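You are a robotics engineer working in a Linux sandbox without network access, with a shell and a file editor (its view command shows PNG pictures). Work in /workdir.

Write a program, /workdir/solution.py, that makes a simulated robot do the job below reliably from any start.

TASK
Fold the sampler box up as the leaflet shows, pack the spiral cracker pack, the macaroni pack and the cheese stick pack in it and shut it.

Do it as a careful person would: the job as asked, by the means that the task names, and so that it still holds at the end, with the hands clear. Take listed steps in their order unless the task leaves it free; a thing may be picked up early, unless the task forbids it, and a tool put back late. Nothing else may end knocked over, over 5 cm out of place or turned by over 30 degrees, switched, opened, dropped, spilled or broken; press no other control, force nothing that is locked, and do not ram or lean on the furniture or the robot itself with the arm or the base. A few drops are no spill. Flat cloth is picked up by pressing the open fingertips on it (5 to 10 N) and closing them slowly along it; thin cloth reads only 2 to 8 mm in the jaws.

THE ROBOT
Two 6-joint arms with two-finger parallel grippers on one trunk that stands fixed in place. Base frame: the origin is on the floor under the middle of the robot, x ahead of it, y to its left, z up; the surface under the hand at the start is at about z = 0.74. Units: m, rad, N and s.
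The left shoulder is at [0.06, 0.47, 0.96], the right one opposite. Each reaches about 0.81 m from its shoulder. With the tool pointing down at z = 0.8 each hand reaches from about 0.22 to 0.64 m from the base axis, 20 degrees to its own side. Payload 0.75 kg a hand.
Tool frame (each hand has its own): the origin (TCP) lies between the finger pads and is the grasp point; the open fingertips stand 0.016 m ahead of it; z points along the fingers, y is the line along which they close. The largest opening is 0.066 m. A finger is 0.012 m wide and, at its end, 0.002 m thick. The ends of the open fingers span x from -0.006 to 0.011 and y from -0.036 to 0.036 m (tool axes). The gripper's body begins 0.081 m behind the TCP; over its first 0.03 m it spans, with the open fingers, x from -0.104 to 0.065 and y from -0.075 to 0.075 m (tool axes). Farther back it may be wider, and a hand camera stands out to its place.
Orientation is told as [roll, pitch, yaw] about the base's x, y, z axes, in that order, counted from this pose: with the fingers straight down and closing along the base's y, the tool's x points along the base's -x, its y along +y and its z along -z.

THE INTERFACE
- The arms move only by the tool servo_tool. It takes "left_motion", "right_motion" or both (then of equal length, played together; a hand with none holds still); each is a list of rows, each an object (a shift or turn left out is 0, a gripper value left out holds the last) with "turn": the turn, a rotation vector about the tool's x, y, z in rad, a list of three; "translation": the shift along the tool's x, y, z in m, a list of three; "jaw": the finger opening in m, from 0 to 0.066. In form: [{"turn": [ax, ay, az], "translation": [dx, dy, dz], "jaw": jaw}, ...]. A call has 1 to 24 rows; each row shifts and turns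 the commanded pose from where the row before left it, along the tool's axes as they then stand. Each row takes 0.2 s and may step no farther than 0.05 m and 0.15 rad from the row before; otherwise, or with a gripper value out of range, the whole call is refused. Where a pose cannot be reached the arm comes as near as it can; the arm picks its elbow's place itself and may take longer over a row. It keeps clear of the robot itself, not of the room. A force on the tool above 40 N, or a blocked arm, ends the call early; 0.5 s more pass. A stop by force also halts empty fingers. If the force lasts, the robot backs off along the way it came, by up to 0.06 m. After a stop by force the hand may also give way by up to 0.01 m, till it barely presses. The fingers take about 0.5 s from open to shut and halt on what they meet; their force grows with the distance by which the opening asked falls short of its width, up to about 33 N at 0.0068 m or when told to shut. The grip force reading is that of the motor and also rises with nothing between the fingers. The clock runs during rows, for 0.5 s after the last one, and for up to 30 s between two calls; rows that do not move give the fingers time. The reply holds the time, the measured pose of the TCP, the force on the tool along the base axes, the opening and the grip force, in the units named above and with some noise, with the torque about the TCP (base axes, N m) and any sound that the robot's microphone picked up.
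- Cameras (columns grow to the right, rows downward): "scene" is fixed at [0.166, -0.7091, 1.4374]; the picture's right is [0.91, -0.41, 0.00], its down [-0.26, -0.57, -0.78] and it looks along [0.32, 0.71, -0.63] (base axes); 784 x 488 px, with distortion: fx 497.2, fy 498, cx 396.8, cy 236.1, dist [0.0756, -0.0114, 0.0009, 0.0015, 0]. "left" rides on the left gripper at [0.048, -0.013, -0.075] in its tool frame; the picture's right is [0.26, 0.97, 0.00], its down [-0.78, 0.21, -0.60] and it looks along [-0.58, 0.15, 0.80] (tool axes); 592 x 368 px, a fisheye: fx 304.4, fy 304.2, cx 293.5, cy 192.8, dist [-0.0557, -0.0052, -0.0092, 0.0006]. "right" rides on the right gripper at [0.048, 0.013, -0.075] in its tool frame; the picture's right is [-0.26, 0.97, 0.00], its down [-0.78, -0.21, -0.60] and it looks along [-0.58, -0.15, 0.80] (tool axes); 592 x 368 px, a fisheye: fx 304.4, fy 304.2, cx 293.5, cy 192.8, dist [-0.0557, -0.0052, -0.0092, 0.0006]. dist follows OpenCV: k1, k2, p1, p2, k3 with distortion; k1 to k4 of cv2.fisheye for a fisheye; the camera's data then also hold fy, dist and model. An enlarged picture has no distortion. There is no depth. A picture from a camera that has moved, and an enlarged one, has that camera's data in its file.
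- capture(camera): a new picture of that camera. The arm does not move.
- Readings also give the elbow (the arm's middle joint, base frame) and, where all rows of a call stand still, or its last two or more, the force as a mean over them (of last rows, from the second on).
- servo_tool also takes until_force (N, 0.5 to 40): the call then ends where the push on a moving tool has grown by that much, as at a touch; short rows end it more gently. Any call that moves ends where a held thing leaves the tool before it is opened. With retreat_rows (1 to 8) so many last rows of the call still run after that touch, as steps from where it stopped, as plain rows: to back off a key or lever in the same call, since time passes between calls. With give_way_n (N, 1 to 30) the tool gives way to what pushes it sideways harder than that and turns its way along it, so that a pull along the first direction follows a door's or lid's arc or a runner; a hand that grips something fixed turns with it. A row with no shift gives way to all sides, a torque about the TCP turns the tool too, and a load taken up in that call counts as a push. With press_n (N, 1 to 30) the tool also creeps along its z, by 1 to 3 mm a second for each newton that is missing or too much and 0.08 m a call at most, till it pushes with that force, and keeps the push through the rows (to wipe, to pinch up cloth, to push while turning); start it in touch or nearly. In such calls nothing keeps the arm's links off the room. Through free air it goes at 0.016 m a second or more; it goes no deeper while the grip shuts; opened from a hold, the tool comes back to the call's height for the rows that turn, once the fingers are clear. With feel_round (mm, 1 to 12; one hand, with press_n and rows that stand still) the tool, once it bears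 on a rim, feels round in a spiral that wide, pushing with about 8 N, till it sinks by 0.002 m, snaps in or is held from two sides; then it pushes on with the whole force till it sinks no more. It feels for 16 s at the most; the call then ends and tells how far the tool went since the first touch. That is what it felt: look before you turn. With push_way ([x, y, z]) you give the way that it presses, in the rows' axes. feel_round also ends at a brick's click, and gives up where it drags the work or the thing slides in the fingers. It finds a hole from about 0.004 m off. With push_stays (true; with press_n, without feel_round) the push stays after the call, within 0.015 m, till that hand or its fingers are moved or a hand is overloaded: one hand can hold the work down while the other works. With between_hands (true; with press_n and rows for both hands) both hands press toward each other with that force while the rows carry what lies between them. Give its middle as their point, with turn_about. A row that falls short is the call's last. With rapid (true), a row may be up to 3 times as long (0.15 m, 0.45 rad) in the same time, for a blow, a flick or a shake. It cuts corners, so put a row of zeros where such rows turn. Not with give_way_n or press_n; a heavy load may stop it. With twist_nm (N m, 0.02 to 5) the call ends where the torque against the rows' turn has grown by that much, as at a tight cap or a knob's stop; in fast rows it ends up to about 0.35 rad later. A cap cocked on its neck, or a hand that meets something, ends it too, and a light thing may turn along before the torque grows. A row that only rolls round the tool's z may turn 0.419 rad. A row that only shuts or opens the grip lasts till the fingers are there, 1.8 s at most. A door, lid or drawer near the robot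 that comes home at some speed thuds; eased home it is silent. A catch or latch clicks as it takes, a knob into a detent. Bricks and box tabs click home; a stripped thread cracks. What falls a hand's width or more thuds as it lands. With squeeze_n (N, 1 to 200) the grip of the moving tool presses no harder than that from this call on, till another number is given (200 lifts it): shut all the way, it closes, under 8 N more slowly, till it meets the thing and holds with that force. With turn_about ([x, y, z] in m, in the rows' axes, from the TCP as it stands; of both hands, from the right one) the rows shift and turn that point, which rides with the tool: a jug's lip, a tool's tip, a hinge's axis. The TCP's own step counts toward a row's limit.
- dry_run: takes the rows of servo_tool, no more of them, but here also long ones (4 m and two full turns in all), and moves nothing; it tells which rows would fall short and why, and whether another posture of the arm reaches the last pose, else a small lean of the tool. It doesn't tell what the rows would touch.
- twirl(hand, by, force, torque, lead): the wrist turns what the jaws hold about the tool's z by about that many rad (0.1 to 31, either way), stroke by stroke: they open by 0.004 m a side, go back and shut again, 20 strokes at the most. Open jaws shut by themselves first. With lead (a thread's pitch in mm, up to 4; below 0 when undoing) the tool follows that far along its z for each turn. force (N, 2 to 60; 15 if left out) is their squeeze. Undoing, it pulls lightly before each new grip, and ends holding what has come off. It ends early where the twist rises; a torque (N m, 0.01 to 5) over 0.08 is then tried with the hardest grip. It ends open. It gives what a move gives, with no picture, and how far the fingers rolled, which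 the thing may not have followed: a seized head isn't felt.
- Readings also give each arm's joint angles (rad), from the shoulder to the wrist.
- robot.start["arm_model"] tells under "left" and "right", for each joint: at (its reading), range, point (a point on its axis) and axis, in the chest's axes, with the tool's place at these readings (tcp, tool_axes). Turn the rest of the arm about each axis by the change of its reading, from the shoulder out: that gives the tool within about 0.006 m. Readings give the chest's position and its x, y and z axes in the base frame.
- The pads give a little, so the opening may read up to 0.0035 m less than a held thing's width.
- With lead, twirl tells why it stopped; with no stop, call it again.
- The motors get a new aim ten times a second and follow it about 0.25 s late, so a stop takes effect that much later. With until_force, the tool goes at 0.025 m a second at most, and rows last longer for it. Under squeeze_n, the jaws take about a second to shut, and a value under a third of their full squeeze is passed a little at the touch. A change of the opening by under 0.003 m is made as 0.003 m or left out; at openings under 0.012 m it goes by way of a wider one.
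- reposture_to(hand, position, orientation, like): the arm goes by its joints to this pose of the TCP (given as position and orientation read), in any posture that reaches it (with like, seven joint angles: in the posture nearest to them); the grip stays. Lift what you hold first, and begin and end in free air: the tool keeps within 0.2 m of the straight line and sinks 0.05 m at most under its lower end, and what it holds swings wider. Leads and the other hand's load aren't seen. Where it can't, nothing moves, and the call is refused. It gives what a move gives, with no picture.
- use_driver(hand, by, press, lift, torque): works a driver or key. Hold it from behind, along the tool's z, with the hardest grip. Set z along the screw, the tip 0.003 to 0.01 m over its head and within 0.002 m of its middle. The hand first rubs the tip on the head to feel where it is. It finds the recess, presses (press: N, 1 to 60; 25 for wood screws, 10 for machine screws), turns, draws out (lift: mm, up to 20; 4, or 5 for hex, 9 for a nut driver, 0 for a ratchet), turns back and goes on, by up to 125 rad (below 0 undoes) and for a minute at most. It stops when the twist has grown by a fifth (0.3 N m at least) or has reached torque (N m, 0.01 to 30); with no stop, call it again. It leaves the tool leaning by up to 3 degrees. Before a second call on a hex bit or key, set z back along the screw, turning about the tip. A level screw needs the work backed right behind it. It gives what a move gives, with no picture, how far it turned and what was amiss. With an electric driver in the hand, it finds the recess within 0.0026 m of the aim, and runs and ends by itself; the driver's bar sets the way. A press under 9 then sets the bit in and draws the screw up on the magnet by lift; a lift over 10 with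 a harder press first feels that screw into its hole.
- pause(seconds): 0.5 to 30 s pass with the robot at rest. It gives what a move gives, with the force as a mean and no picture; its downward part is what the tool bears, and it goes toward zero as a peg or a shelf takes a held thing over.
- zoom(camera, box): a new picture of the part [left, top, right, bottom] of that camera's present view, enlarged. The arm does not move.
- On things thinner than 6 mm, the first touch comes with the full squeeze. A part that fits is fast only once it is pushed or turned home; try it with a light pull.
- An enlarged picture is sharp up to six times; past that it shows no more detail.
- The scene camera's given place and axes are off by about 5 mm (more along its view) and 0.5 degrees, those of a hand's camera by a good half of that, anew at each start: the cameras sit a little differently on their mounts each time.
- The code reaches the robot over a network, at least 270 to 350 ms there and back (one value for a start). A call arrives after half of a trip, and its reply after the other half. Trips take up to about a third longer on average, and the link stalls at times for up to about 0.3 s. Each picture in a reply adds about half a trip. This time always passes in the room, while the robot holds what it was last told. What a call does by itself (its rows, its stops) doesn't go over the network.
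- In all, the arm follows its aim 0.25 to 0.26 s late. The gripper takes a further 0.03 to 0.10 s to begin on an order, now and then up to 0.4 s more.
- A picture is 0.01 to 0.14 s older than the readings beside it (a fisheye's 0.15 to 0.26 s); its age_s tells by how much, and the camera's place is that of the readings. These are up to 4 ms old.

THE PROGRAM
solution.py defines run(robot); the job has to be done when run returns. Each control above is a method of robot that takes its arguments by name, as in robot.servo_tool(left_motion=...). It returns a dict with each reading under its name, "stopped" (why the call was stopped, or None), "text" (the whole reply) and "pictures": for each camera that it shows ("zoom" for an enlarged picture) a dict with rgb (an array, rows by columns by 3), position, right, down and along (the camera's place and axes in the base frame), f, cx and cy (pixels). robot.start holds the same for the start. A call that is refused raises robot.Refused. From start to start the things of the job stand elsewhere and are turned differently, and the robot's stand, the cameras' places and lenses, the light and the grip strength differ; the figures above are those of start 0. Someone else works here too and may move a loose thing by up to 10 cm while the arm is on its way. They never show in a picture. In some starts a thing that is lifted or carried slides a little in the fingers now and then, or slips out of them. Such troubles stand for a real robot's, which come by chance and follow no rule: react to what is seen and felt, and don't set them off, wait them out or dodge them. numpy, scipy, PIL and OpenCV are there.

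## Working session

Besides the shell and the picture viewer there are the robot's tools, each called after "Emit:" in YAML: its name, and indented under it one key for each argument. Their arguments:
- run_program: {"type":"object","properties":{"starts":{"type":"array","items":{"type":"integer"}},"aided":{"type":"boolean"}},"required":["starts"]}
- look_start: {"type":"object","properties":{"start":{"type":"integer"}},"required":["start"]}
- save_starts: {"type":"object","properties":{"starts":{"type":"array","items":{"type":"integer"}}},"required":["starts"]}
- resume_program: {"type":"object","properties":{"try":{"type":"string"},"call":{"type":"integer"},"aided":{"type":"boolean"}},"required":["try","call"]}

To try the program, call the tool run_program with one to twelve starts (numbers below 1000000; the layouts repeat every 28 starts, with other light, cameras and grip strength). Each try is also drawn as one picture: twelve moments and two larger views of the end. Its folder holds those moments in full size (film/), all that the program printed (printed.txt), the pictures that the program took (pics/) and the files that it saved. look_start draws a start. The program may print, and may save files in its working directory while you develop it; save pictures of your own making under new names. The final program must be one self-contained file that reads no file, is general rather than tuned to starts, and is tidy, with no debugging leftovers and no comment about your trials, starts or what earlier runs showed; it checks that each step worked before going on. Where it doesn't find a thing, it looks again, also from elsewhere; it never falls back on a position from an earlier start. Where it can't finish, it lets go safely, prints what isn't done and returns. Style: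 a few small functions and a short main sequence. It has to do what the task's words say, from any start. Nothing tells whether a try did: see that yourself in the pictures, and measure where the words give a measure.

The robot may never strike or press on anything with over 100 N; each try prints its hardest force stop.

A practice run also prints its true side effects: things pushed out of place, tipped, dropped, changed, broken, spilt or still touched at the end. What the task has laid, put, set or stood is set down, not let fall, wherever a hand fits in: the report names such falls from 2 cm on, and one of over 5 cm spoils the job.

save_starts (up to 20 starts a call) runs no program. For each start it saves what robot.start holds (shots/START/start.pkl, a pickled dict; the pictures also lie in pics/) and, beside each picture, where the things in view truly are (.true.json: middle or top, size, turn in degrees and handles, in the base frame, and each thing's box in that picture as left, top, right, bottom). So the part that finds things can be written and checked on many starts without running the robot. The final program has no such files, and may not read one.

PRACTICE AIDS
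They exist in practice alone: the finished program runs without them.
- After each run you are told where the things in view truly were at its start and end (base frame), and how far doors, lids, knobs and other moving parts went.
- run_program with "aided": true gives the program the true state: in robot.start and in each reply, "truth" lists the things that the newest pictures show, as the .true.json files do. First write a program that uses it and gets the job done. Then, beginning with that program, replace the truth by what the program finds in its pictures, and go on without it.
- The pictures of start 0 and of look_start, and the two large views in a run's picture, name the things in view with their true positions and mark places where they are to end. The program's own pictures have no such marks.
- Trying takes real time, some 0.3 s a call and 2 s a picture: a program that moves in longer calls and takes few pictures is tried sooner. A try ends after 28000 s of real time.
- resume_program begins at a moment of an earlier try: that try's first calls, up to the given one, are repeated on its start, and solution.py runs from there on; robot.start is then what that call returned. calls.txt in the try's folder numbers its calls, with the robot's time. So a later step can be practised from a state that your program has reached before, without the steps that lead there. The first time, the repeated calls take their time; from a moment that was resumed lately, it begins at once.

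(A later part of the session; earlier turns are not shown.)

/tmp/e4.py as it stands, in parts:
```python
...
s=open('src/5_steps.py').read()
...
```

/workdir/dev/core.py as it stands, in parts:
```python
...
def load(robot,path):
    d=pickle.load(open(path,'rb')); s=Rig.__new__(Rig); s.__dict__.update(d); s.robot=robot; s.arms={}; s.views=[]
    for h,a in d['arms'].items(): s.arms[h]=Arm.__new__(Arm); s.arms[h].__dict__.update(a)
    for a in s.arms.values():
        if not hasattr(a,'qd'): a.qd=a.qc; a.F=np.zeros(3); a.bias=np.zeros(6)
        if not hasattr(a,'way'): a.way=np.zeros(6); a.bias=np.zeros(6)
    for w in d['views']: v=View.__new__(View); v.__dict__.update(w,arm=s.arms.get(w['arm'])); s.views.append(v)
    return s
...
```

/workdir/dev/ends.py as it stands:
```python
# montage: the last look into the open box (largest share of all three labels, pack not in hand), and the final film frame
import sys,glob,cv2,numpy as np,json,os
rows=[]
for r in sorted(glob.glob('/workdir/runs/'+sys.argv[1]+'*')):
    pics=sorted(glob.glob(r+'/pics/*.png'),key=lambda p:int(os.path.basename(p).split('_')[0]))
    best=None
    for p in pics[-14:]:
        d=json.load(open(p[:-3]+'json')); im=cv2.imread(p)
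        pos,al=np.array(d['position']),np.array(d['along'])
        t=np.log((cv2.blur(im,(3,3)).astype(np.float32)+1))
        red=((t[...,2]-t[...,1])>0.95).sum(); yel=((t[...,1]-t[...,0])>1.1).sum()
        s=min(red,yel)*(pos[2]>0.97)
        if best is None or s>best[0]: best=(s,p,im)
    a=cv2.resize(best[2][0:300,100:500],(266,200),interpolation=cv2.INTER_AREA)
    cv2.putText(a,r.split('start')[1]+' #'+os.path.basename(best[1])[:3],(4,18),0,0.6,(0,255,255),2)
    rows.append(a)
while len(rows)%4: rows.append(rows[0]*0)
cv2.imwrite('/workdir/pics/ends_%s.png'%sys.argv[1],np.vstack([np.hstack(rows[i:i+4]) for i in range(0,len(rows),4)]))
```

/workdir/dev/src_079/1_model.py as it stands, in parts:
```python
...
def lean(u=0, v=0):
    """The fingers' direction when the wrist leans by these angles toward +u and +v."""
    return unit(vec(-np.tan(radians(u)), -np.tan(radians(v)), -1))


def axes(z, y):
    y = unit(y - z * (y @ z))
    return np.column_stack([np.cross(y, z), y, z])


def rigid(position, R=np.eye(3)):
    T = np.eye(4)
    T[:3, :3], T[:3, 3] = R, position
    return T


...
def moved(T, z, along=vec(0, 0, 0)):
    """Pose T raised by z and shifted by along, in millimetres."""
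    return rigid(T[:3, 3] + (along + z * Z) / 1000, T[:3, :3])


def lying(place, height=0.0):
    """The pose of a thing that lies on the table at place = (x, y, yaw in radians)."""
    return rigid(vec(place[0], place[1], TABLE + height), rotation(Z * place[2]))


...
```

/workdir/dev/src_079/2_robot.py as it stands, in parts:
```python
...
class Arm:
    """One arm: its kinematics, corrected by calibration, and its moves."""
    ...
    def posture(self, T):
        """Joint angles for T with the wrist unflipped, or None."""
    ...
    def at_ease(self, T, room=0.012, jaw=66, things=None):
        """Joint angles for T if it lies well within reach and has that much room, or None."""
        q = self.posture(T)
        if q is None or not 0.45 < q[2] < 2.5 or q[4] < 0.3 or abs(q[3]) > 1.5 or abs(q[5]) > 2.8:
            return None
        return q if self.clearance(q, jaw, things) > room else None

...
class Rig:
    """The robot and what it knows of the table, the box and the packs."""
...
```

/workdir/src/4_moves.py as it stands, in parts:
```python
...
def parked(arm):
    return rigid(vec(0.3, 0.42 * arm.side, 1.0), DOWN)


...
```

Emit:
run_program:
  starts: [220,221,222,223,224,225,226,227,228,229,230,231]
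  aided: true

```text
start 220: the program ran to its end; ended at 1368 s after 600 calls; force stops 0; side effects: none; picture: runs/081_start220/film.png
truly, at the start (base frame, m): sampler box middle [0.348, 0.019, 0.741], turned 146.0 degrees; spiral cracker pack middle [0.552, 0.273, 0.754], turned -86.0 degrees; sampler box inside top [0.347, 0.018, 0.743], turned 146.0 degrees; macaroni pack middle [0.387, 0.375, 0.754], turned 78.0 degrees; cheese stick pack middle [0.292, -0.408, 0.754], turned 4.0 degrees; sampler box back wall middle [0.289, -0.07, 0.741], turned to -0.0 degrees (shut 90.0, open 0.0); sampler box left back ear middle [0.382, -0.132, 0.741], turned to 0.0 degrees (shut 90.0, open 0.0); sampler box left side middle [0.441, -0.043, 0.741], turned to -0.0 degrees (shut 90.0, open 0.0); sampler box leaflet middle [0.585, -0.089, 0.89], turned -91.0 degrees; sampler box lid middle [0.232, -0.155, 0.741], turned to 0.0 degrees (shut 90.0, open 0.0); sampler box right front ear middle [0.315, 0.171, 0.741], turned to -0.0 degrees (shut 90.0, open 0.0); sampler box left lid wing middle [0.314, -0.214, 0.741], turned to 0.0 degrees (shut 90.0, open 0.0); sampler box right back ear middle [0.196, -0.007, 0.741], turned to 0.0 degrees (shut 90.0, open 0.0); sampler box right side middle [0.255, 0.082, 0.741], turned to 0.0 degrees (shut 90.0, open 0.0); sampler box front wall middle [0.408, 0.108, 0.741], turned to -0.0 degrees (shut 90.0, open 0.0); sampler box wall top middle [0.424, 0.132, 0.741], turned to -0.0 degrees (shut 90.0, open 0.0)
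truly, at the end (base frame, m): sampler box middle [0.409, 0.03, 0.741], turned 179.0 degrees; sampler box inside top [0.409, 0.028, 0.743], turned 179.0 degrees; sampler box wall top middle [0.411, 0.108, 0.792], turned to 92.6 degrees (shut 90.0, open 0.0); sampler box front wall middle [0.411, 0.111, 0.767], turned to 89.5 degrees (shut 90.0, open 0.0); sampler box lid flap middle [0.411, 0.1, 0.773], turned to 87.7 degrees (shut 90.0, open 0.0); sampler box inner wall middle [0.411, 0.104, 0.767], turned to 86.6 degrees (shut 90.0, open 0.0)
truly, parts that move: sampler box back wall turns from 90 (shut) to 0 (open) degrees: -0 at the start, -4.5 to 90.6 on the way, 87.5 at the end; sampler box left back ear turns from 90 (shut) to 0 (open) degrees: 0 at the start, -77.8 to 158.1 on the way, 93.1 at the end; sampler box left side turns from 90 (shut) to 0 (open) degrees: -0 at the start, -0 to 160.7 on the way, 91.4 at the end; sampler box lid turns from 90 (shut) to 0 (open) degrees: 0 at the start, -1.3 to 91.9 on the way, 91.9 at the end; sampler box right front ear turns from 90 (shut) to 0 (open) degrees: -0 at the start, -75.4 to 157.5 on the way, 89.6 at the end; sampler box left lid wing turns from 90 (shut) to 0 (open) degrees: 0 at the start, 0 to 172 on the way, 97 at the end; sampler box right back ear turns from 90 (shut) to 0 (open) degrees: 0 at the start, -75.3 to 158.5 on the way, 89.5 at the end; sampler box right side turns from 90 (shut) to 0 (open) degrees: 0 at the start, 0 to 160 on the way, 90.3 at the end
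done

start 221: the program ran to its end; ended at 1348 s after 603 calls; force stops 0; side effects: none; picture: runs/081_start221/film.png
truly, at the start (base frame, m): sampler box middle [0.401, -0.022, 0.741], turned 144.0 degrees; spiral cracker pack middle [0.484, 0.327, 0.754], turned -79.0 degrees; sampler box inside top [0.4, -0.024, 0.743], turned 144.0 degrees; macaroni pack middle [0.341, 0.204, 0.754], turned 148.0 degrees; cheese stick pack middle [0.385, -0.392, 0.754], turned -139.0 degrees; sampler box left back ear middle [0.428, -0.175, 0.741], turned to 0.0 degrees (shut 90.0, open 0.0); sampler box right front ear middle [0.375, 0.131, 0.741], turned to -0.0 degrees (shut 90.0, open 0.0); sampler box left lid wing middle [0.357, -0.254, 0.741], turned to 0.0 degrees (shut 90.0, open 0.0); sampler box right side middle [0.311, 0.044, 0.741], turned to 0.0 degrees (shut 90.0, open 0.0); sampler box back wall middle [0.337, -0.109, 0.741], turned to -0.0 degrees (shut 90.0, open 0.0); sampler box leaflet middle [0.632, -0.108, 0.89], turned -93.0 degrees; sampler box lid middle [0.277, -0.191, 0.741], turned to -0.0 degrees (shut 90.0, open 0.0); sampler box left side middle [0.491, -0.089, 0.741], turned to -0.0 degrees (shut 90.0, open 0.0); sampler box front wall middle [0.465, 0.064, 0.741], turned to -0.0 degrees (shut 90.0, open 0.0); sampler box wall top middle [0.482, 0.087, 0.741], turned to -0.0 degrees (shut 90.0, open 0.0); sampler box inner wall middle [0.499, 0.11, 0.741], turned to -0.0 degrees (shut 90.0, open 0.0)
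truly, at the end (base frame, m): sampler box inside top [0.407, 0.028, 0.743], turned 180.0 degrees; sampler box wall top middle [0.408, 0.108, 0.792], turned to 92.2 degrees (shut 90.0, open 0.0); sampler box front wall middle [0.408, 0.111, 0.767], turned to 89.5 degrees (shut 90.0, open 0.0); sampler box inner wall middle [0.408, 0.104, 0.767], turned to 87.0 degrees (shut 90.0, open 0.0); sampler box lid flap middle [0.408, 0.1, 0.77], turned to 86.7 degrees (shut 90.0, open 0.0)
truly, parts that move: sampler box left back ear turns from 90 (shut) to 0 (open) degrees: 0 at the start, -78.6 to 157.8 on the way, 93.4 at the end; sampler box right front ear turns from 90 (shut) to 0 (open) degrees: -0 at the start, -76.5 to 157.1 on the way, 89.6 at the end; sampler box left lid wing turns from 90 (shut) to 0 (open) degrees: 0 at the start, 0 to 172 on the way, 97 at the end; sampler box right side turns from 90 (shut) to 0 (open) degrees: 0 at the start, 0 to 160.3 on the way, 91.2 at the end; sampler box back wall turns from 90 (shut) to 0 (open) degrees: -0 at the start, -6 to 90.6 on the way, 87.6 at the end; sampler box lid turns from 90 (shut) to 0 (open) degrees: -0 at the start, -1.8 to 93 on the way, 93 at the end; sampler box left side turns from 90 (shut) to 0 (open) degrees: -0 at the start, -0 to 161 on the way, 90.7 at the end; sampler box front wall turns from 90 (shut) to 0 (open) degrees: -0 at the start, -7 to 90.6 on the way, 89.5 at the end
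done

start 222: the program ran to its end; ended at 1379 s after 626 calls; force stops 1, the hardest at 40 N; side effects: none; picture: runs/081_start222/film.png
truly, at the start (base frame, m): sampler box middle [0.395, 0.062, 0.741], turned -175.0 degrees; spiral cracker pack middle [0.607, 0.319, 0.754], turned -70.0 degrees; sampler box inside top [0.395, 0.06, 0.743], turned -175.0 degrees; macaroni pack middle [0.514, 0.374, 0.754], turned 180.0 degrees; cheese stick pack middle [0.405, -0.398, 0.754], turned -97.0 degrees; sampler box right back ear middle [0.294, -0.055, 0.741], turned to 0.0 degrees (shut 90.0, open 0.0); sampler box back wall middle [0.405, -0.045, 0.741], turned to -0.0 degrees (shut 90.0, open 0.0); sampler box right lid wing middle [0.314, -0.159, 0.741], turned to 0.0 degrees (shut 90.0, open 0.0); sampler box lid middle [0.414, -0.147, 0.741], turned to 0.0 degrees (shut 90.0, open 0.0); sampler box right side middle [0.284, 0.052, 0.741], turned to 0.0 degrees (shut 90.0, open 0.0); sampler box inner wall middle [0.38, 0.226, 0.741], turned to -0.0 degrees (shut 90.0, open 0.0); sampler box wall top middle [0.383, 0.197, 0.741], turned to -0.0 degrees (shut 90.0, open 0.0); sampler box front wall middle [0.385, 0.169, 0.741], turned to -0.0 degrees (shut 90.0, open 0.0); sampler box leaflet middle [0.623, -0.002, 0.89], turned -88.0 degrees; sampler box left front ear middle [0.497, 0.179, 0.741], turned to -0.0 degrees (shut 90.0, open 0.0); sampler box left back ear middle [0.517, -0.034, 0.741], turned to 0.0 degrees (shut 90.0, open 0.0)
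truly, at the end (base frame, m): sampler box inside top [0.398, 0.022, 0.743], turned 180.0 degrees; sampler box wall top middle [0.398, 0.102, 0.792], turned to 92.5 degrees (shut 90.0, open 0.0); sampler box front wall middle [0.398, 0.105, 0.767], turned to 89.5 degrees (shut 90.0, open 0.0); sampler box inner wall middle [0.398, 0.098, 0.767], turned to 86.7 degrees (shut 90.0, open 0.0); sampler box lid flap middle [0.398, 0.094, 0.771], turned to 87.1 degrees (shut 90.0, open 0.0)
truly, parts that move: sampler box right back ear turns from 90 (shut) to 0 (open) degrees: 0 at the start, -76.9 to 158.9 on the way, 90.1 at the end; sampler box back wall turns from 90 (shut) to 0 (open) degrees: -0 at the start, -8.3 to 90.6 on the way, 87.6 at the end; sampler box right lid wing turns from 90 (shut) to 0 (open) degrees: 0 at the start, 0 to 172 on the way, 96.4 at the end; sampler box lid turns from 90 (shut) to 0 (open) degrees: 0 at the start, -1.5 to 92.6 on the way, 92.6 at the end; sampler box right side turns from 90 (shut) to 0 (open) degrees: 0 at the start, 0 to 160.4 on the way, 91.4 at the end; sampler box inner wall turns from 90 (shut) to 0 (open) degrees: -0 at the start, -0 to 134.3 on the way, 86.7 at the end; sampler box wall top turns from 90 (shut) to 0 (open) degrees: -0 at the start, -0.3 to 94.8 on the way, 92.5 at the end; sampler box front wall turns from 90 (shut) to 0 (open) degrees: -0 at the start, -5.8 to 90.7 on the way, 89.5 at the end
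done

start 223: the program ran to its end; ended at 1417 s after 608 calls; force stops 0; side effects: none; picture: runs/081_start223/film.png
truly, at the start (base frame, m): sampler box middle [0.477, -0.015, 0.741], turned -178.0 degrees; spiral cracker pack middle [0.449, 0.251, 0.754], turned 140.0 degrees; sampler box inside top [0.477, -0.016, 0.743], turned -178.0 degrees; macaroni pack middle [0.691, 0.204, 0.754], turned 102.0 degrees; cheese stick pack middle [0.573, -0.386, 0.754], turned -72.0 degrees; sampler box right front ear middle [0.361, 0.089, 0.741], turned to -0.0 degrees (shut 90.0, open 0.0); sampler box right back ear middle [0.368, -0.125, 0.741], turned to 0.0 degrees (shut 90.0, open 0.0); sampler box right side middle [0.365, -0.018, 0.741], turned to -0.0 degrees (shut 90.0, open 0.0); sampler box wall top middle [0.472, 0.121, 0.741], turned to -0.0 degrees (shut 90.0, open 0.0); sampler box front wall middle [0.473, 0.093, 0.741], turned to -0.0 degrees (shut 90.0, open 0.0); sampler box inner wall middle [0.471, 0.15, 0.741], turned to -0.0 degrees (shut 90.0, open 0.0); sampler box right lid wing middle [0.382, -0.231, 0.741], turned to 0.0 degrees (shut 90.0, open 0.0); sampler box back wall middle [0.48, -0.122, 0.741], turned to -0.0 degrees (shut 90.0, open 0.0); sampler box lid middle [0.484, -0.224, 0.741], turned to 0.0 degrees (shut 90.0, open 0.0); sampler box left front ear middle [0.585, 0.097, 0.741], turned to -0.0 degrees (shut 90.0, open 0.0); sampler box left back ear middle [0.592, -0.118, 0.741], turned to 0.0 degrees (shut 90.0, open 0.0)
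truly, at the end (base frame, m): sampler box middle [0.428, 0.038, 0.741], turned 178.0 degrees; spiral cracker pack middle [0.479, 0.027, 0.757], turned -4.0 degrees; sampler box inside top [0.428, 0.036, 0.743], turned 178.0 degrees; macaroni pack middle [0.729, 0.256, 0.754], turned 104.0 degrees; cheese stick pack middle [0.573, -0.386, 0.754], turned -72.0 degrees; sampler box wall top middle [0.431, 0.117, 0.792], turned to 93.1 degrees (shut 90.0, open 0.0); sampler box lid flap middle [0.419, -0.259, 0.761], turned to 55.5 degrees (shut 90.0, open 0.0); sampler box left side middle [0.514, 0.036, 0.767], turned to 91.5 degrees (shut 90.0, open 0.0); sampler box front wall middle [0.431, 0.12, 0.767], turned to 89.5 degrees (shut 90.0, open 0.0); sampler box inner wall middle [0.431, 0.113, 0.767], turned to 86.1 degrees (shut 90.0, open 0.0); sampler box right lid wing middle [0.342, -0.172, 0.762], turned to 96.9 degrees (shut 90.0, open 0.0); sampler box leaflet middle [0.745, -0.086, 0.89], turned -89.0 degrees; sampler box lid middle [0.422, -0.171, 0.743], turned to -0.5 degrees (shut 90.0, open 0.0); sampler box left back ear middle [0.483, -0.04, 0.766], turned to 93.8 degrees (shut 90.0, open 0.0); sampler box left lid wing middle [0.501, -0.177, 0.762], turned to 97.2 degrees (shut 90.0, open 0.0); sampler box right side middle [0.343, 0.041, 0.767], turned to 91.5 degrees (shut 90.0, open 0.0)
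truly, parts that move: sampler box right front ear turns from 90 (shut) to 0 (open) degrees: -0 at the start, -77.3 to 156.8 on the way, 89.6 at the end; sampler box right back ear turns from 90 (shut) to 0 (open) degrees: 0 at the start, -77.3 to 156.1 on the way, 92 at the end; sampler box right side turns from 90 (shut) to 0 (open) degrees: -0 at the start, -0 to 160.5 on the way, 91.5 at the end; sampler box wall top turns from 90 (shut) to 0 (open) degrees: -0 at the start, -0.8 to 94.9 on the way, 93.1 at the end; sampler box front wall turns from 90 (shut) to 0 (open) degrees: -0 at the start, -5.5 to 90.7 on the way, 89.5 at the end; sampler box inner wall turns from 90 (shut) to 0 (open) degrees: -0 at the start, -0 to 133.5 on the way, 86.1 at the end; sampler box right lid wing turns from 90 (shut) to 0 (open) degrees: 0 at the start, 0 to 172 on the way, 96.9 at the end; sampler box back wall turns from 90 (shut) to 0 (open) degrees: -0 at the start, -5.6 to 82.8 on the way, 0.9 at the end
stopped there is no way to move the macaroni pack

start 224: the program ran to its end; ended at 1472 s after 666 calls; force stops 0; side effects: none; picture: runs/081_start224/film.png
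truly, at the start (base frame, m): sampler box middle [0.502, 0.015, 0.741], turned 178.0 degrees; spiral cracker pack middle [0.637, 0.355, 0.754], turned -7.0 degrees; sampler box inside top [0.502, 0.014, 0.743], turned 178.0 degrees; macaroni pack middle [0.499, 0.334, 0.754], turned 33.0 degrees; cheese stick pack middle [0.508, -0.405, 0.754], turned -83.0 degrees; sampler box right back ear middle [0.387, -0.088, 0.741], turned to 0.0 degrees (shut 90.0, open 0.0); sampler box right lid wing middle [0.395, -0.194, 0.741], turned to 0.0 degrees (shut 90.0, open 0.0); sampler box right side middle [0.39, 0.018, 0.741], turned to 0.0 degrees (shut 90.0, open 0.0); sampler box right front ear middle [0.393, 0.126, 0.741], turned to -0.0 degrees (shut 90.0, open 0.0); sampler box back wall middle [0.499, -0.092, 0.741], turned to -0.0 degrees (shut 90.0, open 0.0); sampler box lid middle [0.496, -0.194, 0.741], turned to 0.0 degrees (shut 90.0, open 0.0); sampler box wall top middle [0.506, 0.152, 0.741], turned to -0.0 degrees (shut 90.0, open 0.0); sampler box inner wall middle [0.506, 0.18, 0.741], turned to -0.0 degrees (shut 90.0, open 0.0); sampler box leaflet middle [0.689, -0.097, 0.89], turned -91.0 degrees; sampler box lid flap middle [0.494, -0.291, 0.741], turned to 0.0 degrees (shut 90.0, open 0.0); sampler box front wall middle [0.505, 0.123, 0.741], turned to -0.0 degrees (shut 90.0, open 0.0)
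truly, at the end (base frame, m): sampler box inside top [0.41, 0.026, 0.743], turned -179.0 degrees; sampler box wall top middle [0.408, 0.106, 0.792], turned to 92.4 degrees (shut 90.0, open 0.0); sampler box front wall middle [0.408, 0.109, 0.767], turned to 89.5 degrees (shut 90.0, open 0.0); sampler box inner wall middle [0.408, 0.102, 0.767], turned to 86.8 degrees (shut 90.0, open 0.0); sampler box lid flap middle [0.408, 0.098, 0.766], turned to 85.4 degrees (shut 90.0, open 0.0); sampler box right back ear middle [0.354, -0.052, 0.766], turned to 89.5 degrees (shut 90.0, open 0.0)
truly, parts that move: sampler box right back ear turns from 90 (shut) to 0 (open) degrees: 0 at the start, -76.2 to 153.8 on the way, 89.5 at the end; sampler box right lid wing turns from 90 (shut) to 0 (open) degrees: 0 at the start, 0 to 172 on the way, 96.8 at the end; sampler box right side turns from 90 (shut) to 0 (open) degrees: 0 at the start, 0 to 160.2 on the way, 91.5 at the end; sampler box right front ear turns from 90 (shut) to 0 (open) degrees: -0 at the start, -76.2 to 156 on the way, 89.6 at the end; sampler box back wall turns from 90 (shut) to 0 (open) degrees: -0 at the start, -3.5 to 90.5 on the way, 87.7 at the end; sampler box lid turns from 90 (shut) to 0 (open) degrees: 0 at the start, -1.3 to 94.3 on the way, 94.3 at the end; sampler box wall top turns from 90 (shut) to 0 (open) degrees: -0 at the start, -0.7 to 94.7 on the way, 92.4 at the end; sampler box inner wall turns from 90 (shut) to 0 (open) degrees: -0 at the start, -0 to 134.1 on the way, 86.8 at the end
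done

start 225: the program ran to its end; ended at 1433 s after 647 calls; force stops 0; side effects: none; picture: runs/081_start225/film.png
truly, at the start (base frame, m): sampler box middle [0.476, 0.129, 0.741], turned 164.0 degrees; spiral cracker pack middle [0.59, 0.436, 0.754], turned -41.0 degrees; sampler box inside top [0.476, 0.127, 0.743], turned 164.0 degrees; macaroni pack middle [0.681, 0.303, 0.754], turned 14.0 degrees; cheese stick pack middle [0.41, -0.349, 0.754], turned 105.0 degrees; sampler box right front ear middle [0.397, 0.263, 0.741], turned to -0.0 degrees (shut 90.0, open 0.0); sampler box inner wall middle [0.521, 0.287, 0.741], turned to -0.0 degrees (shut 90.0, open 0.0); sampler box wall top middle [0.513, 0.26, 0.741], turned to -0.0 degrees (shut 90.0, open 0.0); sampler box front wall middle [0.505, 0.232, 0.741], turned to -0.0 degrees (shut 90.0, open 0.0); sampler box right lid wing middle [0.321, -0.048, 0.741], turned to 0.0 degrees (shut 90.0, open 0.0); sampler box lid middle [0.42, -0.073, 0.741], turned to 0.0 degrees (shut 90.0, open 0.0); sampler box right side middle [0.368, 0.159, 0.741], turned to 0.0 degrees (shut 90.0, open 0.0); sampler box right back ear middle [0.34, 0.056, 0.741], turned to 0.0 degrees (shut 90.0, open 0.0); sampler box lid flap middle [0.393, -0.167, 0.741], turned to 0.0 degrees (shut 90.0, open 0.0); sampler box back wall middle [0.447, 0.026, 0.741], turned to -0.0 degrees (shut 90.0, open 0.0); sampler box left lid wing middle [0.517, -0.103, 0.741], turned to 0.0 degrees (shut 90.0, open 0.0)
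truly, at the end (base frame, m): sampler box middle [0.393, 0.023, 0.741], turned 179.0 degrees; sampler box inside top [0.393, 0.021, 0.743], turned 179.0 degrees; sampler box wall top middle [0.395, 0.101, 0.792], turned to 92.6 degrees (shut 90.0, open 0.0); sampler box front wall middle [0.395, 0.104, 0.767], turned to 89.5 degrees (shut 90.0, open 0.0); sampler box inner wall middle [0.395, 0.097, 0.767], turned to 86.6 degrees (shut 90.0, open 0.0); sampler box lid flap middle [0.395, 0.093, 0.77], turned to 86.8 degrees (shut 90.0, open 0.0); sampler box back wall middle [0.392, -0.06, 0.767], turned to 87.6 degrees (shut 90.0, open 0.0)
truly, parts that move: sampler box right front ear turns from 90 (shut) to 0 (open) degrees: -0 at the start, -76.3 to 157.3 on the way, 89.6 at the end; sampler box inner wall turns from 90 (shut) to 0 (open) degrees: -0 at the start, -0 to 133.7 on the way, 86.6 at the end; sampler box wall top turns from 90 (shut) to 0 (open) degrees: -0 at the start, -0.4 to 94.8 on the way, 92.6 at the end; sampler box front wall turns from 90 (shut) to 0 (open) degrees: -0 at the start, -6 to 90.7 on the way, 89.5 at the end; sampler box right lid wing turns from 90 (shut) to 0 (open) degrees: 0 at the start, 0 to 172 on the way, 96.9 at the end; sampler box lid turns from 90 (shut) to 0 (open) degrees: 0 at the start, -1.1 to 92.9 on the way, 92.9 at the end; sampler box right side turns from 90 (shut) to 0 (open) degrees: 0 at the start, 0 to 160.2 on the way, 91.5 at the end; sampler box right back ear turns from 90 (shut) to 0 (open) degrees: 0 at the start, -76.3 to 156.6 on the way, 89.5 at the end
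done

start 226: the program ran to its end; ended at 1317 s after 597 calls; force stops 1, the hardest at 40 N; side effects: none; picture: runs/081_start226/film.png
truly, at the start (base frame, m): sampler box middle [0.416, 0.107, 0.741], turned 174.0 degrees; spiral cracker pack middle [0.521, 0.359, 0.754], turned 42.0 degrees; sampler box inside top [0.416, 0.105, 0.743], turned 174.0 degrees; macaroni pack middle [0.348, 0.376, 0.754], turned 84.0 degrees; cheese stick pack middle [0.416, -0.406, 0.754], turned 28.0 degrees; sampler box right lid wing middle [0.292, -0.093, 0.741], turned to 0.0 degrees (shut 90.0, open 0.0); sampler box right back ear middle [0.293, 0.013, 0.741], turned to 0.0 degrees (shut 90.0, open 0.0); sampler box lid middle [0.393, -0.101, 0.741], turned to 0.0 degrees (shut 90.0, open 0.0); sampler box back wall middle [0.404, 0.0, 0.741], turned to -0.0 degrees (shut 90.0, open 0.0); sampler box lid flap middle [0.383, -0.198, 0.741], turned to 0.0 degrees (shut 90.0, open 0.0); sampler box right side middle [0.304, 0.119, 0.741], turned to 0.0 degrees (shut 90.0, open 0.0); sampler box inner wall middle [0.434, 0.271, 0.741], turned to -0.0 degrees (shut 90.0, open 0.0); sampler box wall top middle [0.431, 0.242, 0.741], turned to -0.0 degrees (shut 90.0, open 0.0); sampler box front wall middle [0.428, 0.214, 0.741], turned to -0.0 degrees (shut 90.0, open 0.0); sampler box left lid wing middle [0.494, -0.115, 0.741], turned to 0.0 degrees (shut 90.0, open 0.0); sampler box right front ear middle [0.316, 0.226, 0.741], turned to -0.0 degrees (shut 90.0, open 0.0)
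truly, at the end (base frame, m): sampler box middle [0.408, 0.028, 0.741], turned -179.0 degrees; sampler box inside top [0.408, 0.027, 0.743], turned -179.0 degrees; sampler box wall top middle [0.407, 0.107, 0.792], turned to 91.4 degrees (shut 90.0, open 0.0); sampler box front wall middle [0.407, 0.11, 0.767], turned to 89.5 degrees (shut 90.0, open 0.0); sampler box lid flap middle [0.407, 0.099, 0.773], turned to 87.8 degrees (shut 90.0, open 0.0); sampler box inner wall middle [0.407, 0.103, 0.767], turned to 87.8 degrees (shut 90.0, open 0.0)
truly, parts that move: sampler box right lid wing turns from 90 (shut) to 0 (open) degrees: 0 at the start, 0 to 172 on the way, 96.8 at the end; sampler box right back ear turns from 90 (shut) to 0 (open) degrees: 0 at the start, -75.8 to 156.8 on the way, 90.8 at the end; sampler box lid turns from 90 (shut) to 0 (open) degrees: 0 at the start, -1.7 to 91.8 on the way, 91.8 at the end; sampler box back wall turns from 90 (shut) to 0 (open) degrees: -0 at the start, -5.4 to 90.6 on the way, 87.5 at the end; sampler box lid flap turns from 90 (shut) to 0 (open) degrees: 0 at the start, 0 to 115.4 on the way, 87.8 at the end; sampler box right side turns from 90 (shut) to 0 (open) degrees: 0 at the start, 0 to 160.1 on the way, 91.4 at the end; sampler box inner wall turns from 90 (shut) to 0 (open) degrees: -0 at the start, -0 to 132.3 on the way, 87.8 at the end; sampler box wall top turns from 90 (shut) to 0 (open) degrees: -0 at the start, -0.4 to 94 on the way, 91.4 at the end
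done

start 227: the program ran to its end; ended at 1270 s after 565 calls; force stops 0; side effects: none; picture: runs/081_start227/film.png
truly, at the start (base frame, m): sampler box middle [0.459, 0.007, 0.741], turned 175.0 degrees; spiral cracker pack middle [0.479, 0.269, 0.754], turned 117.0 degrees; sampler box inside top [0.459, 0.005, 0.743], turned 175.0 degrees; macaroni pack middle [0.611, 0.24, 0.754], turned 41.0 degrees; cheese stick pack middle [0.573, -0.493, 0.754], turned -37.0 degrees; sampler box right back ear middle [0.338, -0.089, 0.741], turned to 0.0 degrees (shut 90.0, open 0.0); sampler box right lid wing middle [0.339, -0.196, 0.741], turned to 0.0 degrees (shut 90.0, open 0.0); sampler box back wall middle [0.45, -0.1, 0.741], turned to -0.0 degrees (shut 90.0, open 0.0); sampler box right front ear middle [0.357, 0.124, 0.741], turned to -0.0 degrees (shut 90.0, open 0.0); sampler box right side middle [0.347, 0.017, 0.741], turned to 0.0 degrees (shut 90.0, open 0.0); sampler box lid middle [0.441, -0.201, 0.741], turned to 0.0 degrees (shut 90.0, open 0.0); sampler box wall top middle [0.471, 0.143, 0.741], turned to -0.0 degrees (shut 90.0, open 0.0); sampler box front wall middle [0.469, 0.114, 0.741], turned to -0.0 degrees (shut 90.0, open 0.0); sampler box inner wall middle [0.474, 0.171, 0.741], turned to -0.0 degrees (shut 90.0, open 0.0); sampler box lid flap middle [0.432, -0.298, 0.741], turned to 0.0 degrees (shut 90.0, open 0.0); sampler box left back ear middle [0.561, -0.109, 0.741], turned to 0.0 degrees (shut 90.0, open 0.0)
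truly, at the end (base frame, m): sampler box middle [0.412, 0.031, 0.741], turned 179.0 degrees; sampler box inside top [0.412, 0.029, 0.743], turned 179.0 degrees; sampler box wall top middle [0.413, 0.11, 0.792], turned to 92.0 degrees (shut 90.0, open 0.0); sampler box front wall middle [0.413, 0.113, 0.767], turned to 89.5 degrees (shut 90.0, open 0.0); sampler box lid flap middle [0.413, 0.101, 0.774], turned to 88.1 degrees (shut 90.0, open 0.0); sampler box inner wall middle [0.413, 0.106, 0.767], turned to 87.2 degrees (shut 90.0, open 0.0)
truly, parts that move: sampler box right back ear turns from 90 (shut) to 0 (open) degrees: 0 at the start, -77.3 to 158.2 on the way, 90 at the end; sampler box right lid wing turns from 90 (shut) to 0 (open) degrees: 0 at the start, 0 to 172 on the way, 96.9 at the end; sampler box back wall turns from 90 (shut) to 0 (open) degrees: -0 at the start, -5.1 to 90.6 on the way, 87.5 at the end; sampler box right front ear turns from 90 (shut) to 0 (open) degrees: -0 at the start, -77.3 to 154.8 on the way, 89.6 at the end; sampler box right side turns from 90 (shut) to 0 (open) degrees: 0 at the start, 0 to 160.5 on the way, 91.4 at the end; sampler box lid turns from 90 (shut) to 0 (open) degrees: 0 at the start, -1.2 to 91.5 on the way, 91.5 at the end; sampler box wall top turns from 90 (shut) to 0 (open) degrees: -0 at the start, -0.4 to 94.2 on the way, 92 at the end; sampler box front wall turns from 90 (shut) to 0 (open) degrees: -0 at the start, -6.9 to 90.7 on the way, 89.5 at the end
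done

start 228: the program ran to its end; ended at 1326 s after 594 calls; force stops 0; side effects: none; picture: runs/081_start228/film.png
truly, at the start (base frame, m): sampler box middle [0.445, 0.183, 0.741], turned -164.0 degrees; spiral cracker pack middle [0.666, 0.355, 0.754], turned -43.0 degrees; sampler box inside top [0.446, 0.182, 0.743], turned -164.0 degrees; macaroni pack middle [0.415, 0.472, 0.754], turned -105.0 degrees; cheese stick pack middle [0.501, -0.322, 0.754], turned 153.0 degrees; sampler box inner wall middle [0.4, 0.342, 0.741], turned to -0.0 degrees (shut 90.0, open 0.0); sampler box wall top middle [0.408, 0.314, 0.741], turned to -0.0 degrees (shut 90.0, open 0.0); sampler box right lid wing middle [0.406, -0.049, 0.741], turned to 0.0 degrees (shut 90.0, open 0.0); sampler box left front ear middle [0.524, 0.317, 0.741], turned to -0.0 degrees (shut 90.0, open 0.0); sampler box front wall middle [0.416, 0.287, 0.741], turned to -0.0 degrees (shut 90.0, open 0.0); sampler box right back ear middle [0.367, 0.05, 0.741], turned to 0.0 degrees (shut 90.0, open 0.0); sampler box lid middle [0.502, -0.018, 0.741], turned to 0.0 degrees (shut 90.0, open 0.0); sampler box back wall middle [0.475, 0.08, 0.741], turned to -0.0 degrees (shut 90.0, open 0.0); sampler box right front ear middle [0.308, 0.256, 0.741], turned to -0.0 degrees (shut 90.0, open 0.0); sampler box lid flap middle [0.529, -0.112, 0.741], turned to 0.0 degrees (shut 90.0, open 0.0); sampler box right side middle [0.337, 0.153, 0.741], turned to 0.0 degrees (shut 90.0, open 0.0)
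truly, at the end (base frame, m): sampler box middle [0.412, 0.029, 0.741], turned 179.0 degrees; sampler box inside top [0.412, 0.027, 0.743], turned 179.0 degrees; sampler box wall top middle [0.413, 0.107, 0.792], turned to 92.9 degrees (shut 90.0, open 0.0); sampler box front wall middle [0.414, 0.11, 0.767], turned to 89.5 degrees (shut 90.0, open 0.0); sampler box inner wall middle [0.413, 0.103, 0.767], turned to 86.3 degrees (shut 90.0, open 0.0); sampler box lid flap middle [0.413, 0.099, 0.772], turned to 87.5 degrees (shut 90.0, open 0.0)
truly, parts that move: sampler box inner wall turns from 90 (shut) to 0 (open) degrees: -0 at the start, -0 to 132.8 on the way, 86.3 at the end; sampler box wall top turns from 90 (shut) to 0 (open) degrees: -0 at the start, -0.5 to 95 on the way, 92.9 at the end; sampler box right lid wing turns from 90 (shut) to 0 (open) degrees: 0 at the start, 0 to 172 on the way, 97.1 at the end; sampler box left front ear turns from 90 (shut) to 0 (open) degrees: -0 at the start, -78.6 to 156.8 on the way, 89.6 at the end; sampler box front wall turns from 90 (shut) to 0 (open) degrees: -0 at the start, -8.3 to 90.7 on the way, 89.5 at the end; sampler box right back ear turns from 90 (shut) to 0 (open) degrees: 0 at the start, -73.5 to 157.5 on the way, 89.7 at the end; sampler box lid turns from 90 (shut) to 0 (open) degrees: 0 at the start, -1.3 to 92.1 on the way, 92.1 at the end; sampler box back wall turns from 90 (shut) to 0 (open) degrees: -0 at the start, -4 to 90.6 on the way, 87.5 at the end
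done

start 229: the program ran to its end; ended at 1402 s after 637 calls; force stops 0; side effects: none; picture: runs/081_start229/film.png
truly, at the start (base frame, m): sampler box middle [0.452, 0.143, 0.741], turned 174.0 degrees; spiral cracker pack middle [0.49, 0.549, 0.754], turned 75.0 degrees; sampler box inside top [0.452, 0.141, 0.743], turned 174.0 degrees; macaroni pack middle [0.518, 0.401, 0.754], turned -160.0 degrees; cheese stick pack middle [0.518, -0.262, 0.754], turned -4.0 degrees; sampler box right lid wing middle [0.33, -0.059, 0.741], turned to 0.0 degrees (shut 90.0, open 0.0); sampler box right back ear middle [0.33, 0.047, 0.741], turned to 0.0 degrees (shut 90.0, open 0.0); sampler box lid middle [0.431, -0.066, 0.741], turned to 0.0 degrees (shut 90.0, open 0.0); sampler box back wall middle [0.441, 0.036, 0.741], turned to -0.0 degrees (shut 90.0, open 0.0); sampler box lid flap middle [0.422, -0.163, 0.741], turned to 0.0 degrees (shut 90.0, open 0.0); sampler box right side middle [0.34, 0.154, 0.741], turned to 0.0 degrees (shut 90.0, open 0.0); sampler box right front ear middle [0.351, 0.261, 0.741], turned to -0.0 degrees (shut 90.0, open 0.0); sampler box left lid wing middle [0.532, -0.079, 0.741], turned to 0.0 degrees (shut 90.0, open 0.0); sampler box inner wall middle [0.468, 0.306, 0.741], turned to -0.0 degrees (shut 90.0, open 0.0); sampler box wall top middle [0.465, 0.278, 0.741], turned to -0.0 degrees (shut 90.0, open 0.0); sampler box left back ear middle [0.553, 0.025, 0.741], turned to 0.0 degrees (shut 90.0, open 0.0)
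truly, at the end (base frame, m): sampler box inside top [0.395, 0.018, 0.743], turned 178.0 degrees; sampler box wall top middle [0.397, 0.098, 0.792], turned to 92.7 degrees (shut 90.0, open 0.0); sampler box front wall middle [0.397, 0.101, 0.767], turned to 89.5 degrees (shut 90.0, open 0.0); sampler box inner wall middle [0.397, 0.094, 0.767], turned to 86.5 degrees (shut 90.0, open 0.0); sampler box lid flap middle [0.397, 0.09, 0.768], turned to 86.0 degrees (shut 90.0, open 0.0); sampler box back wall middle [0.392, -0.063, 0.767], turned to 87.6 degrees (shut 90.0, open 0.0)
truly, parts that move: sampler box right lid wing turns from 90 (shut) to 0 (open) degrees: 0 at the start, 0 to 172 on the way, 96.3 at the end; sampler box right back ear turns from 90 (shut) to 0 (open) degrees: 0 at the start, -76.7 to 158.8 on the way, 89.5 at the end; sampler box lid turns from 90 (shut) to 0 (open) degrees: 0 at the start, -1.3 to 93.7 on the way, 93.7 at the end; sampler box back wall turns from 90 (shut) to 0 (open) degrees: -0 at the start, -5.4 to 90.6 on the way, 87.6 at the end; sampler box lid flap turns from 90 (shut) to 0 (open) degrees: 0 at the start, -0.5 to 117.3 on the way, 86 at the end; sampler box right side turns from 90 (shut) to 0 (open) degrees: 0 at the start, 0 to 160.4 on the way, 91.4 at the end; sampler box right front ear turns from 90 (shut) to 0 (open) degrees: -0 at the start, -76.7 to 157.8 on the way, 89.6 at the end; sampler box left lid wing turns from 90 (shut) to 0 (open) degrees: 0 at the start, 0 to 172 on the way, 96.9 at the end
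done

start 230: the program ran to its end; ended at 1348 s after 597 calls; force stops 0; side effects: none; picture: runs/081_start230/film.png
truly, at the start (base frame, m): sampler box middle [0.385, 0.039, 0.741], turned 160.0 degrees; spiral cracker pack middle [0.582, 0.267, 0.754], turned -46.0 degrees; sampler box inside top [0.385, 0.037, 0.743], turned 160.0 degrees; macaroni pack middle [0.48, 0.376, 0.754], turned 177.0 degrees; cheese stick pack middle [0.398, -0.479, 0.754], turned 118.0 degrees; sampler box inner wall middle [0.443, 0.193, 0.741], turned to -0.0 degrees (shut 90.0, open 0.0); sampler box wall top middle [0.433, 0.167, 0.741], turned to -0.0 degrees (shut 90.0, open 0.0); sampler box front wall middle [0.423, 0.139, 0.741], turned to -0.0 degrees (shut 90.0, open 0.0); sampler box lid middle [0.312, -0.157, 0.741], turned to -0.0 degrees (shut 90.0, open 0.0); sampler box right front ear middle [0.318, 0.179, 0.741], turned to -0.0 degrees (shut 90.0, open 0.0); sampler box back wall middle [0.348, -0.062, 0.741], turned to -0.0 degrees (shut 90.0, open 0.0); sampler box left lid wing middle [0.407, -0.196, 0.741], turned to 0.0 degrees (shut 90.0, open 0.0); sampler box right lid wing middle [0.216, -0.125, 0.741], turned to 0.0 degrees (shut 90.0, open 0.0); sampler box left back ear middle [0.453, -0.1, 0.741], turned to 0.0 degrees (shut 90.0, open 0.0); sampler box lid flap middle [0.278, -0.249, 0.741], turned to 0.0 degrees (shut 90.0, open 0.0); sampler box right back ear middle [0.243, -0.022, 0.741], turned to 0.0 degrees (shut 90.0, open 0.0)
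truly, at the end (base frame, m): sampler box inside top [0.412, 0.025, 0.743], turned -179.0 degrees; sampler box wall top middle [0.41, 0.106, 0.792], turned to 92.2 degrees (shut 90.0, open 0.0); sampler box front wall middle [0.41, 0.109, 0.767], turned to 89.5 degrees (shut 90.0, open 0.0); sampler box inner wall middle [0.41, 0.102, 0.767], turned to 87.0 degrees (shut 90.0, open 0.0); sampler box lid flap middle [0.41, 0.097, 0.771], turned to 87.1 degrees (shut 90.0, open 0.0)
truly, parts that move: sampler box inner wall turns from 90 (shut) to 0 (open) degrees: -0 at the start, -0 to 131.8 on the way, 87 at the end; sampler box wall top turns from 90 (shut) to 0 (open) degrees: -0 at the start, -0.5 to 94.2 on the way, 92.2 at the end; sampler box front wall turns from 90 (shut) to 0 (open) degrees: -0 at the start, -4.5 to 90.7 on the way, 89.5 at the end; sampler box lid turns from 90 (shut) to 0 (open) degrees: -0 at the start, -1.5 to 92.6 on the way, 92.6 at the end; sampler box right front ear turns from 90 (shut) to 0 (open) degrees: -0 at the start, -75.9 to 158.2 on the way, 89.6 at the end; sampler box back wall turns from 90 (shut) to 0 (open) degrees: -0 at the start, -5.5 to 90.6 on the way, 87.6 at the end; sampler box left lid wing turns from 90 (shut) to 0 (open) degrees: 0 at the start, 0 to 172 on the way, 96.9 at the end; sampler box right lid wing turns from 90 (shut) to 0 (open) degrees: 0 at the start, 0 to 172 on the way, 96.8 at the end
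done

start 231: the program ran to its end; ended at 1379 s after 626 calls; force stops 1, the hardest at 40 N; side effects: none; picture: runs/081_start231/film.png
truly, at the start (base frame, m): sampler box middle [0.344, 0.078, 0.741], turned -167.0 degrees; spiral cracker pack middle [0.472, 0.29, 0.754], turned 16.0 degrees; sampler box inside top [0.344, 0.076, 0.743], turned -167.0 degrees; macaroni pack middle [0.364, 0.373, 0.754], turned -54.0 degrees; cheese stick pack middle [0.377, -0.351, 0.754], turned 70.0 degrees; sampler box back wall middle [0.367, -0.027, 0.741], turned to -0.0 degrees (shut 90.0, open 0.0); sampler box right back ear middle [0.258, -0.051, 0.741], turned to 0.0 degrees (shut 90.0, open 0.0); sampler box leaflet middle [0.585, -0.039, 0.89], turned -92.0 degrees; sampler box lid middle [0.39, -0.126, 0.741], turned to 0.0 degrees (shut 90.0, open 0.0); sampler box left back ear middle [0.476, -0.002, 0.741], turned to 0.0 degrees (shut 90.0, open 0.0); sampler box right lid wing middle [0.291, -0.152, 0.741], turned to 0.0 degrees (shut 90.0, open 0.0); sampler box right side middle [0.234, 0.053, 0.741], turned to 0.0 degrees (shut 90.0, open 0.0); sampler box left lid wing middle [0.49, -0.107, 0.741], turned to 0.0 degrees (shut 90.0, open 0.0); sampler box left side middle [0.453, 0.102, 0.741], turned to 0.0 degrees (shut 90.0, open 0.0); sampler box lid flap middle [0.411, -0.221, 0.741], turned to 0.0 degrees (shut 90.0, open 0.0); sampler box front wall middle [0.32, 0.182, 0.741], turned to -0.0 degrees (shut 90.0, open 0.0)
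truly, at the end (base frame, m): sampler box middle [0.401, 0.022, 0.741], turned 179.0 degrees; sampler box inside top [0.401, 0.021, 0.743], turned 179.0 degrees; sampler box wall top middle [0.403, 0.101, 0.792], turned to 92.5 degrees (shut 90.0, open 0.0); sampler box front wall middle [0.403, 0.104, 0.767], turned to 89.5 degrees (shut 90.0, open 0.0); sampler box inner wall middle [0.403, 0.097, 0.767], turned to 86.7 degrees (shut 90.0, open 0.0); sampler box lid flap middle [0.403, 0.093, 0.77], turned to 86.7 degrees (shut 90.0, open 0.0)
truly, parts that move: sampler box back wall turns from 90 (shut) to 0 (open) degrees: -0 at the start, -5.5 to 90.6 on the way, 87.6 at the end; sampler box right back ear turns from 90 (shut) to 0 (open) degrees: 0 at the start, -77 to 155.7 on the way, 89.5 at the end; sampler box lid turns from 90 (shut) to 0 (open) degrees: 0 at the start, -1.3 to 93 on the way, 93 at the end; sampler box left back ear turns from 90 (shut) to 0 (open) degrees: 0 at the start, -77.8 to 158.5 on the way, 93.5 at the end; sampler box right lid wing turns from 90 (shut) to 0 (open) degrees: 0 at the start, 0 to 172 on the way, 97 at the end; sampler box right side turns from 90 (shut) to 0 (open) degrees: 0 at the start, 0 to 160.5 on the way, 91.4 at the end; sampler box left lid wing turns from 90 (shut) to 0 (open) degrees: 0 at the start, 0 to 172 on the way, 96.8 at the end; sampler box left side turns from 90 (shut) to 0 (open) degrees: 0 at the start, 0 to 160.7 on the way, 91.5 at the end
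done
```

```bash
cd /workdir; grep "TROUBLE\|FAIL\|MOVED" runs/081_*/log.txt | cut -c10-230; python3 dev/ends.py 081
```

```text
start221/log.txt:  fit 127 locate:902<hold FAIL m19 w0.00 err [0.2 0.4 0.1] 
start222/log.txt:  TROUBLE 303 the tabs do not click home press_tabs_home:1464<roll_inner_wall:1498<lock_front:1513 | F=92 N=92 Ff=89 Nf=90 Fb=94 Nb=94 front=52 top=40 inner=76
start223/log.txt:  MOVED 566 macaroni pack pick_up:1248<set_aside<put_in [0.691 0.204 0.754] [0.727 0.253 0.754] 2 seen at 565
start223/log.txt:  TROUBLE 573 there is no way to move the macaroni pack set_aside:1308<put_in:1353 | F=92 N=92 Ff=90 Nf=90 Fb=94 front=90 top=93 inner=86 Nw=97 flap=56
start223/log.txt:  TROUBLE 580 there is no way to move the macaroni pack set_aside:1308<put_in:1353 | F=92 Ff=90 Nf=90 Fb=94 front=90 top=93 inner=86 Nw=97 flap=56
start223/log.txt:  TROUBLE 587 there is no way to move the macaroni pack set_aside:1308<put_in:1353 | F=92 Ff=90 Nf=90 Fb=94 front=90 top=93 inner=86 Nw=97 flap=56
start223/log.txt:  TROUBLE 594 there is no way to move the macaroni pack set_aside:1308<put_in:1353 | F=92 Ff=90 Nf=90 Fb=94 front=90 top=93 inner=86 Nw=97 flap=56
start223/log.txt:  TROUBLE 601 there is no way to move the macaroni pack set_aside:1308<put_in:1353 | F=92 Ff=90 Nf=90 Fb=94 front=90 top=93 inner=86 Nw=97 flap=56
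start223/log.txt:  TROUBLE 608 there is no way to move the macaroni pack set_aside:1308<put_in:1353 | F=92 Ff=90 Nf=90 Fb=94 front=90 top=93 inner=86 Nw=97 flap=56
start224/log.txt:  fit 109 locate:902<seen_angle FAIL m21 w0.14 err [ 6.2 -3.7 -1.9] F=21?/21
start224/log.txt:  MOVED 128 sampler box fold_side:1384<traced<<module> [0.361 0.042 0.743] [0.308 0.005 0.741] 15 seen at 127
start224/log.txt:  fit 137 inspect:887<check FAIL m10 w0.84 m27 w0.18 err [ 95.7 -12.4 -21.1] F=94?/25 Ff=-42?/0 Fb=-42?/0
start224/log.txt:  TROUBLE 139 the far side stands at 58 degrees check:911<fold_side:1391 | F=25
start224/log.txt:  MOVED 652 sampler box tuck_flap:1625<shut_lid<traced [0.411 0.044 0.741] [0.41  0.028 0.741] 0 seen at 651
start224/log.txt:  MOVED 652 spiral cracker pack tuck_flap:1625<shut_lid<traced [0.462 0.037 0.757] [0.46  0.021 0.757] -1 seen at 651
start224/log.txt:  MOVED 652 macaroni pack tuck_flap:1625<shut_lid<traced [0.365 0.036 0.757] [0.364 0.02  0.757] 0 seen at 651
start224/log.txt:  MOVED 652 cheese stick pack tuck_flap:1625<shut_lid<traced [0.413 0.034 0.757] [0.411 0.017 0.757] 0 seen at 651
start225/log.txt:  MOVED 68 cheese stick pack pick_up:1248<set_aside<clear_way [ 0.41  -0.349  0.754] [ 0.4   -0.398  0.754] -2 seen at 67
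start226/log.txt:  fit 131 locate:902<hold FAIL m13 w0.00 err [-0.   0.   0.1] 
start226/log.txt:  TROUBLE 300 stopped in row 2 (right hand): the force on the tool passed its limit at 40 N (the readings are from after the stop); the commanded pose is now the measured one press_tabs_home:1460<roll_inn
start228/log.txt:  MOVED 580 sampler box tuck_flap:1625<shut_lid<traced [0.414 0.046 0.741] [0.412 0.029 0.741] 0 seen at 579
start228/log.txt:  MOVED 580 spiral cracker pack tuck_flap:1625<shut_lid<traced [0.462 0.037 0.757] [0.46  0.02  0.757] 0 seen at 579
start228/log.txt:  MOVED 580 macaroni pack tuck_flap:1625<shut_lid<traced [0.363 0.038 0.757] [0.361 0.021 0.757] 0 seen at 579
start228/log.txt:  MOVED 580 cheese stick pack tuck_flap:1625<shut_lid<traced [0.414 0.037 0.757] [0.412 0.02  0.757] 0 seen at 579
start229/log.txt:  TROUBLE 554 the cheese stick pack slipped out of the fingers carry:1270<put_in:1357 | F=92 Nf=90 Fb=93 Nb=94 top=93 back=1 Fw=97 Nw=97 flap=56
start231/log.txt:  TROUBLE 326 stopped in row 2 (left hand): the force on the tool passed its limit at 40 N (the readings are from after the stop); the commanded pose is now the measured one press_tabs_home:1460<roll_inne
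```

```bash
cd /workdir && cat > dev/t41.py <<'E'
# which far pack places can be gripped and set aside
import sys; sys.path.insert(0,'/workdir/dev')
from t35 import *
def state(run, n):
    d = sorted(glob.glob(f'/workdir/runs/{run}*'))[0]; s = pickle.load(open(d+f'/step{n:02d}.pkl','rb'))
    rig = Rig.__new__(Rig); rig.__dict__.update(s['rig']); rig.arms=[]
    for e in s['arms']: a = Arm.__new__(Arm); a.__dict__.update(e); a.rig = rig; rig.arms.append(a)
    rig.left, rig.right = rig.arms; return rig
if __name__=='__main__':
    rig=state('081_start223',14); print(rig.edge, rig.ends, rig.leaflet)
    for a in rig.arms: a.q=a.posture(parked(a))
    arm=rig.left
    for x,y,yaw in ((0.729,0.256,104),(0.729,0.256,14),(0.75,0.22,60),(0.75,0.22,150),(0.75,0.45,0),(0.75,0.45,90)):
        src=lying((x,y,radians(yaw))); print(x,y,yaw)
        for u in (0,8,-8,16,-16,24,-24,32,-32,40,-40):
            row=''
            for v in range(-50,51,10):
                c='.'
                for yy in (U,-U):
                    grip=rigid(Z*(12+0.3*abs(u))/1000, axes(lean(u,v),yy))
                    qs=[arm.posture(moved(src@grip,z)) for z in (0,70)]
                    if all(q is not None for q in qs):
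                        c=max(c,'a' if min(q[2] for q in qs)<0.45 else 'c')
                        if all(arm.at_ease(moved(src@grip,z),0.02) is not None for z in (0,70)): c='x'
                row+=c
            if set(row)!={'.'}: print('  ',u,row)
E
python3 dev/t41.py; grep -h "MOVED.*pack" runs/0[5-8]*/log.txt | grep -v "tuck\|shut_lid\|lower_lid" | cut -c1-170 | awk '{print}' | sed 's/.*\[\(.*\)\] \[\(.*\)\].*/\1 -> \2/' | sort -k5 | tail -12
```

```text
0.3620000000000002 [-0.75  0.55] (np.float64(0.7060000000000005), np.float64(-0.2919999999999996), np.float64(0.12400000000000078))
0.729 0.256 104
   0 ..........x
   8 .........xx
   16 ........xxx
   24 ........xxc
   32 ........xcc
   40 ........xcc
0.729 0.256 14
   -24 ........xx.
   -32 .......xxxx
   -40 ......xxccx
0.75 0.22 60
   -8 ..........c
   -16 ..........c
   -24 ..........x
0.75 0.22 150
0.75 0.45 0
   -32 ...ccccc...
   -40 ..ccccccc..
0.75 0.45 90
   0 ........cxc
   8 ........cxc
   -8 ........cxc
   16 ........cxc
   -16 .........xc
   24 .........xx
   -24 .........xx
   32 .........xx
   -32 .........xx
   40 ..........x
   -40 ..........x
0.402 0.151 0.847 -> 0.635 0.331 0.832
0.635 0.332 0.754 -> 0.635 0.332 0.826
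0.401 0.151 0.844 -> 0.636 0.333 0.83 
0.649 0.248 0.826 -> 0.647 0.249 0.755
0.65  0.25  0.754 -> 0.647 0.251 0.826
0.398 0.151 0.84  -> 0.649 0.248 0.826
0.399 0.154 0.843 -> 0.649 0.252 0.832
0.69  0.207 0.754 -> 0.69  0.207 0.825
0.394 0.154 0.842 -> 0.69  0.207 0.83 
0.395 0.154 0.841 -> 0.692 0.208 0.829
0.692 0.208 0.829 -> 0.693 0.207 0.756
0.691 0.204 0.754 -> 0.727 0.253 0.754
```

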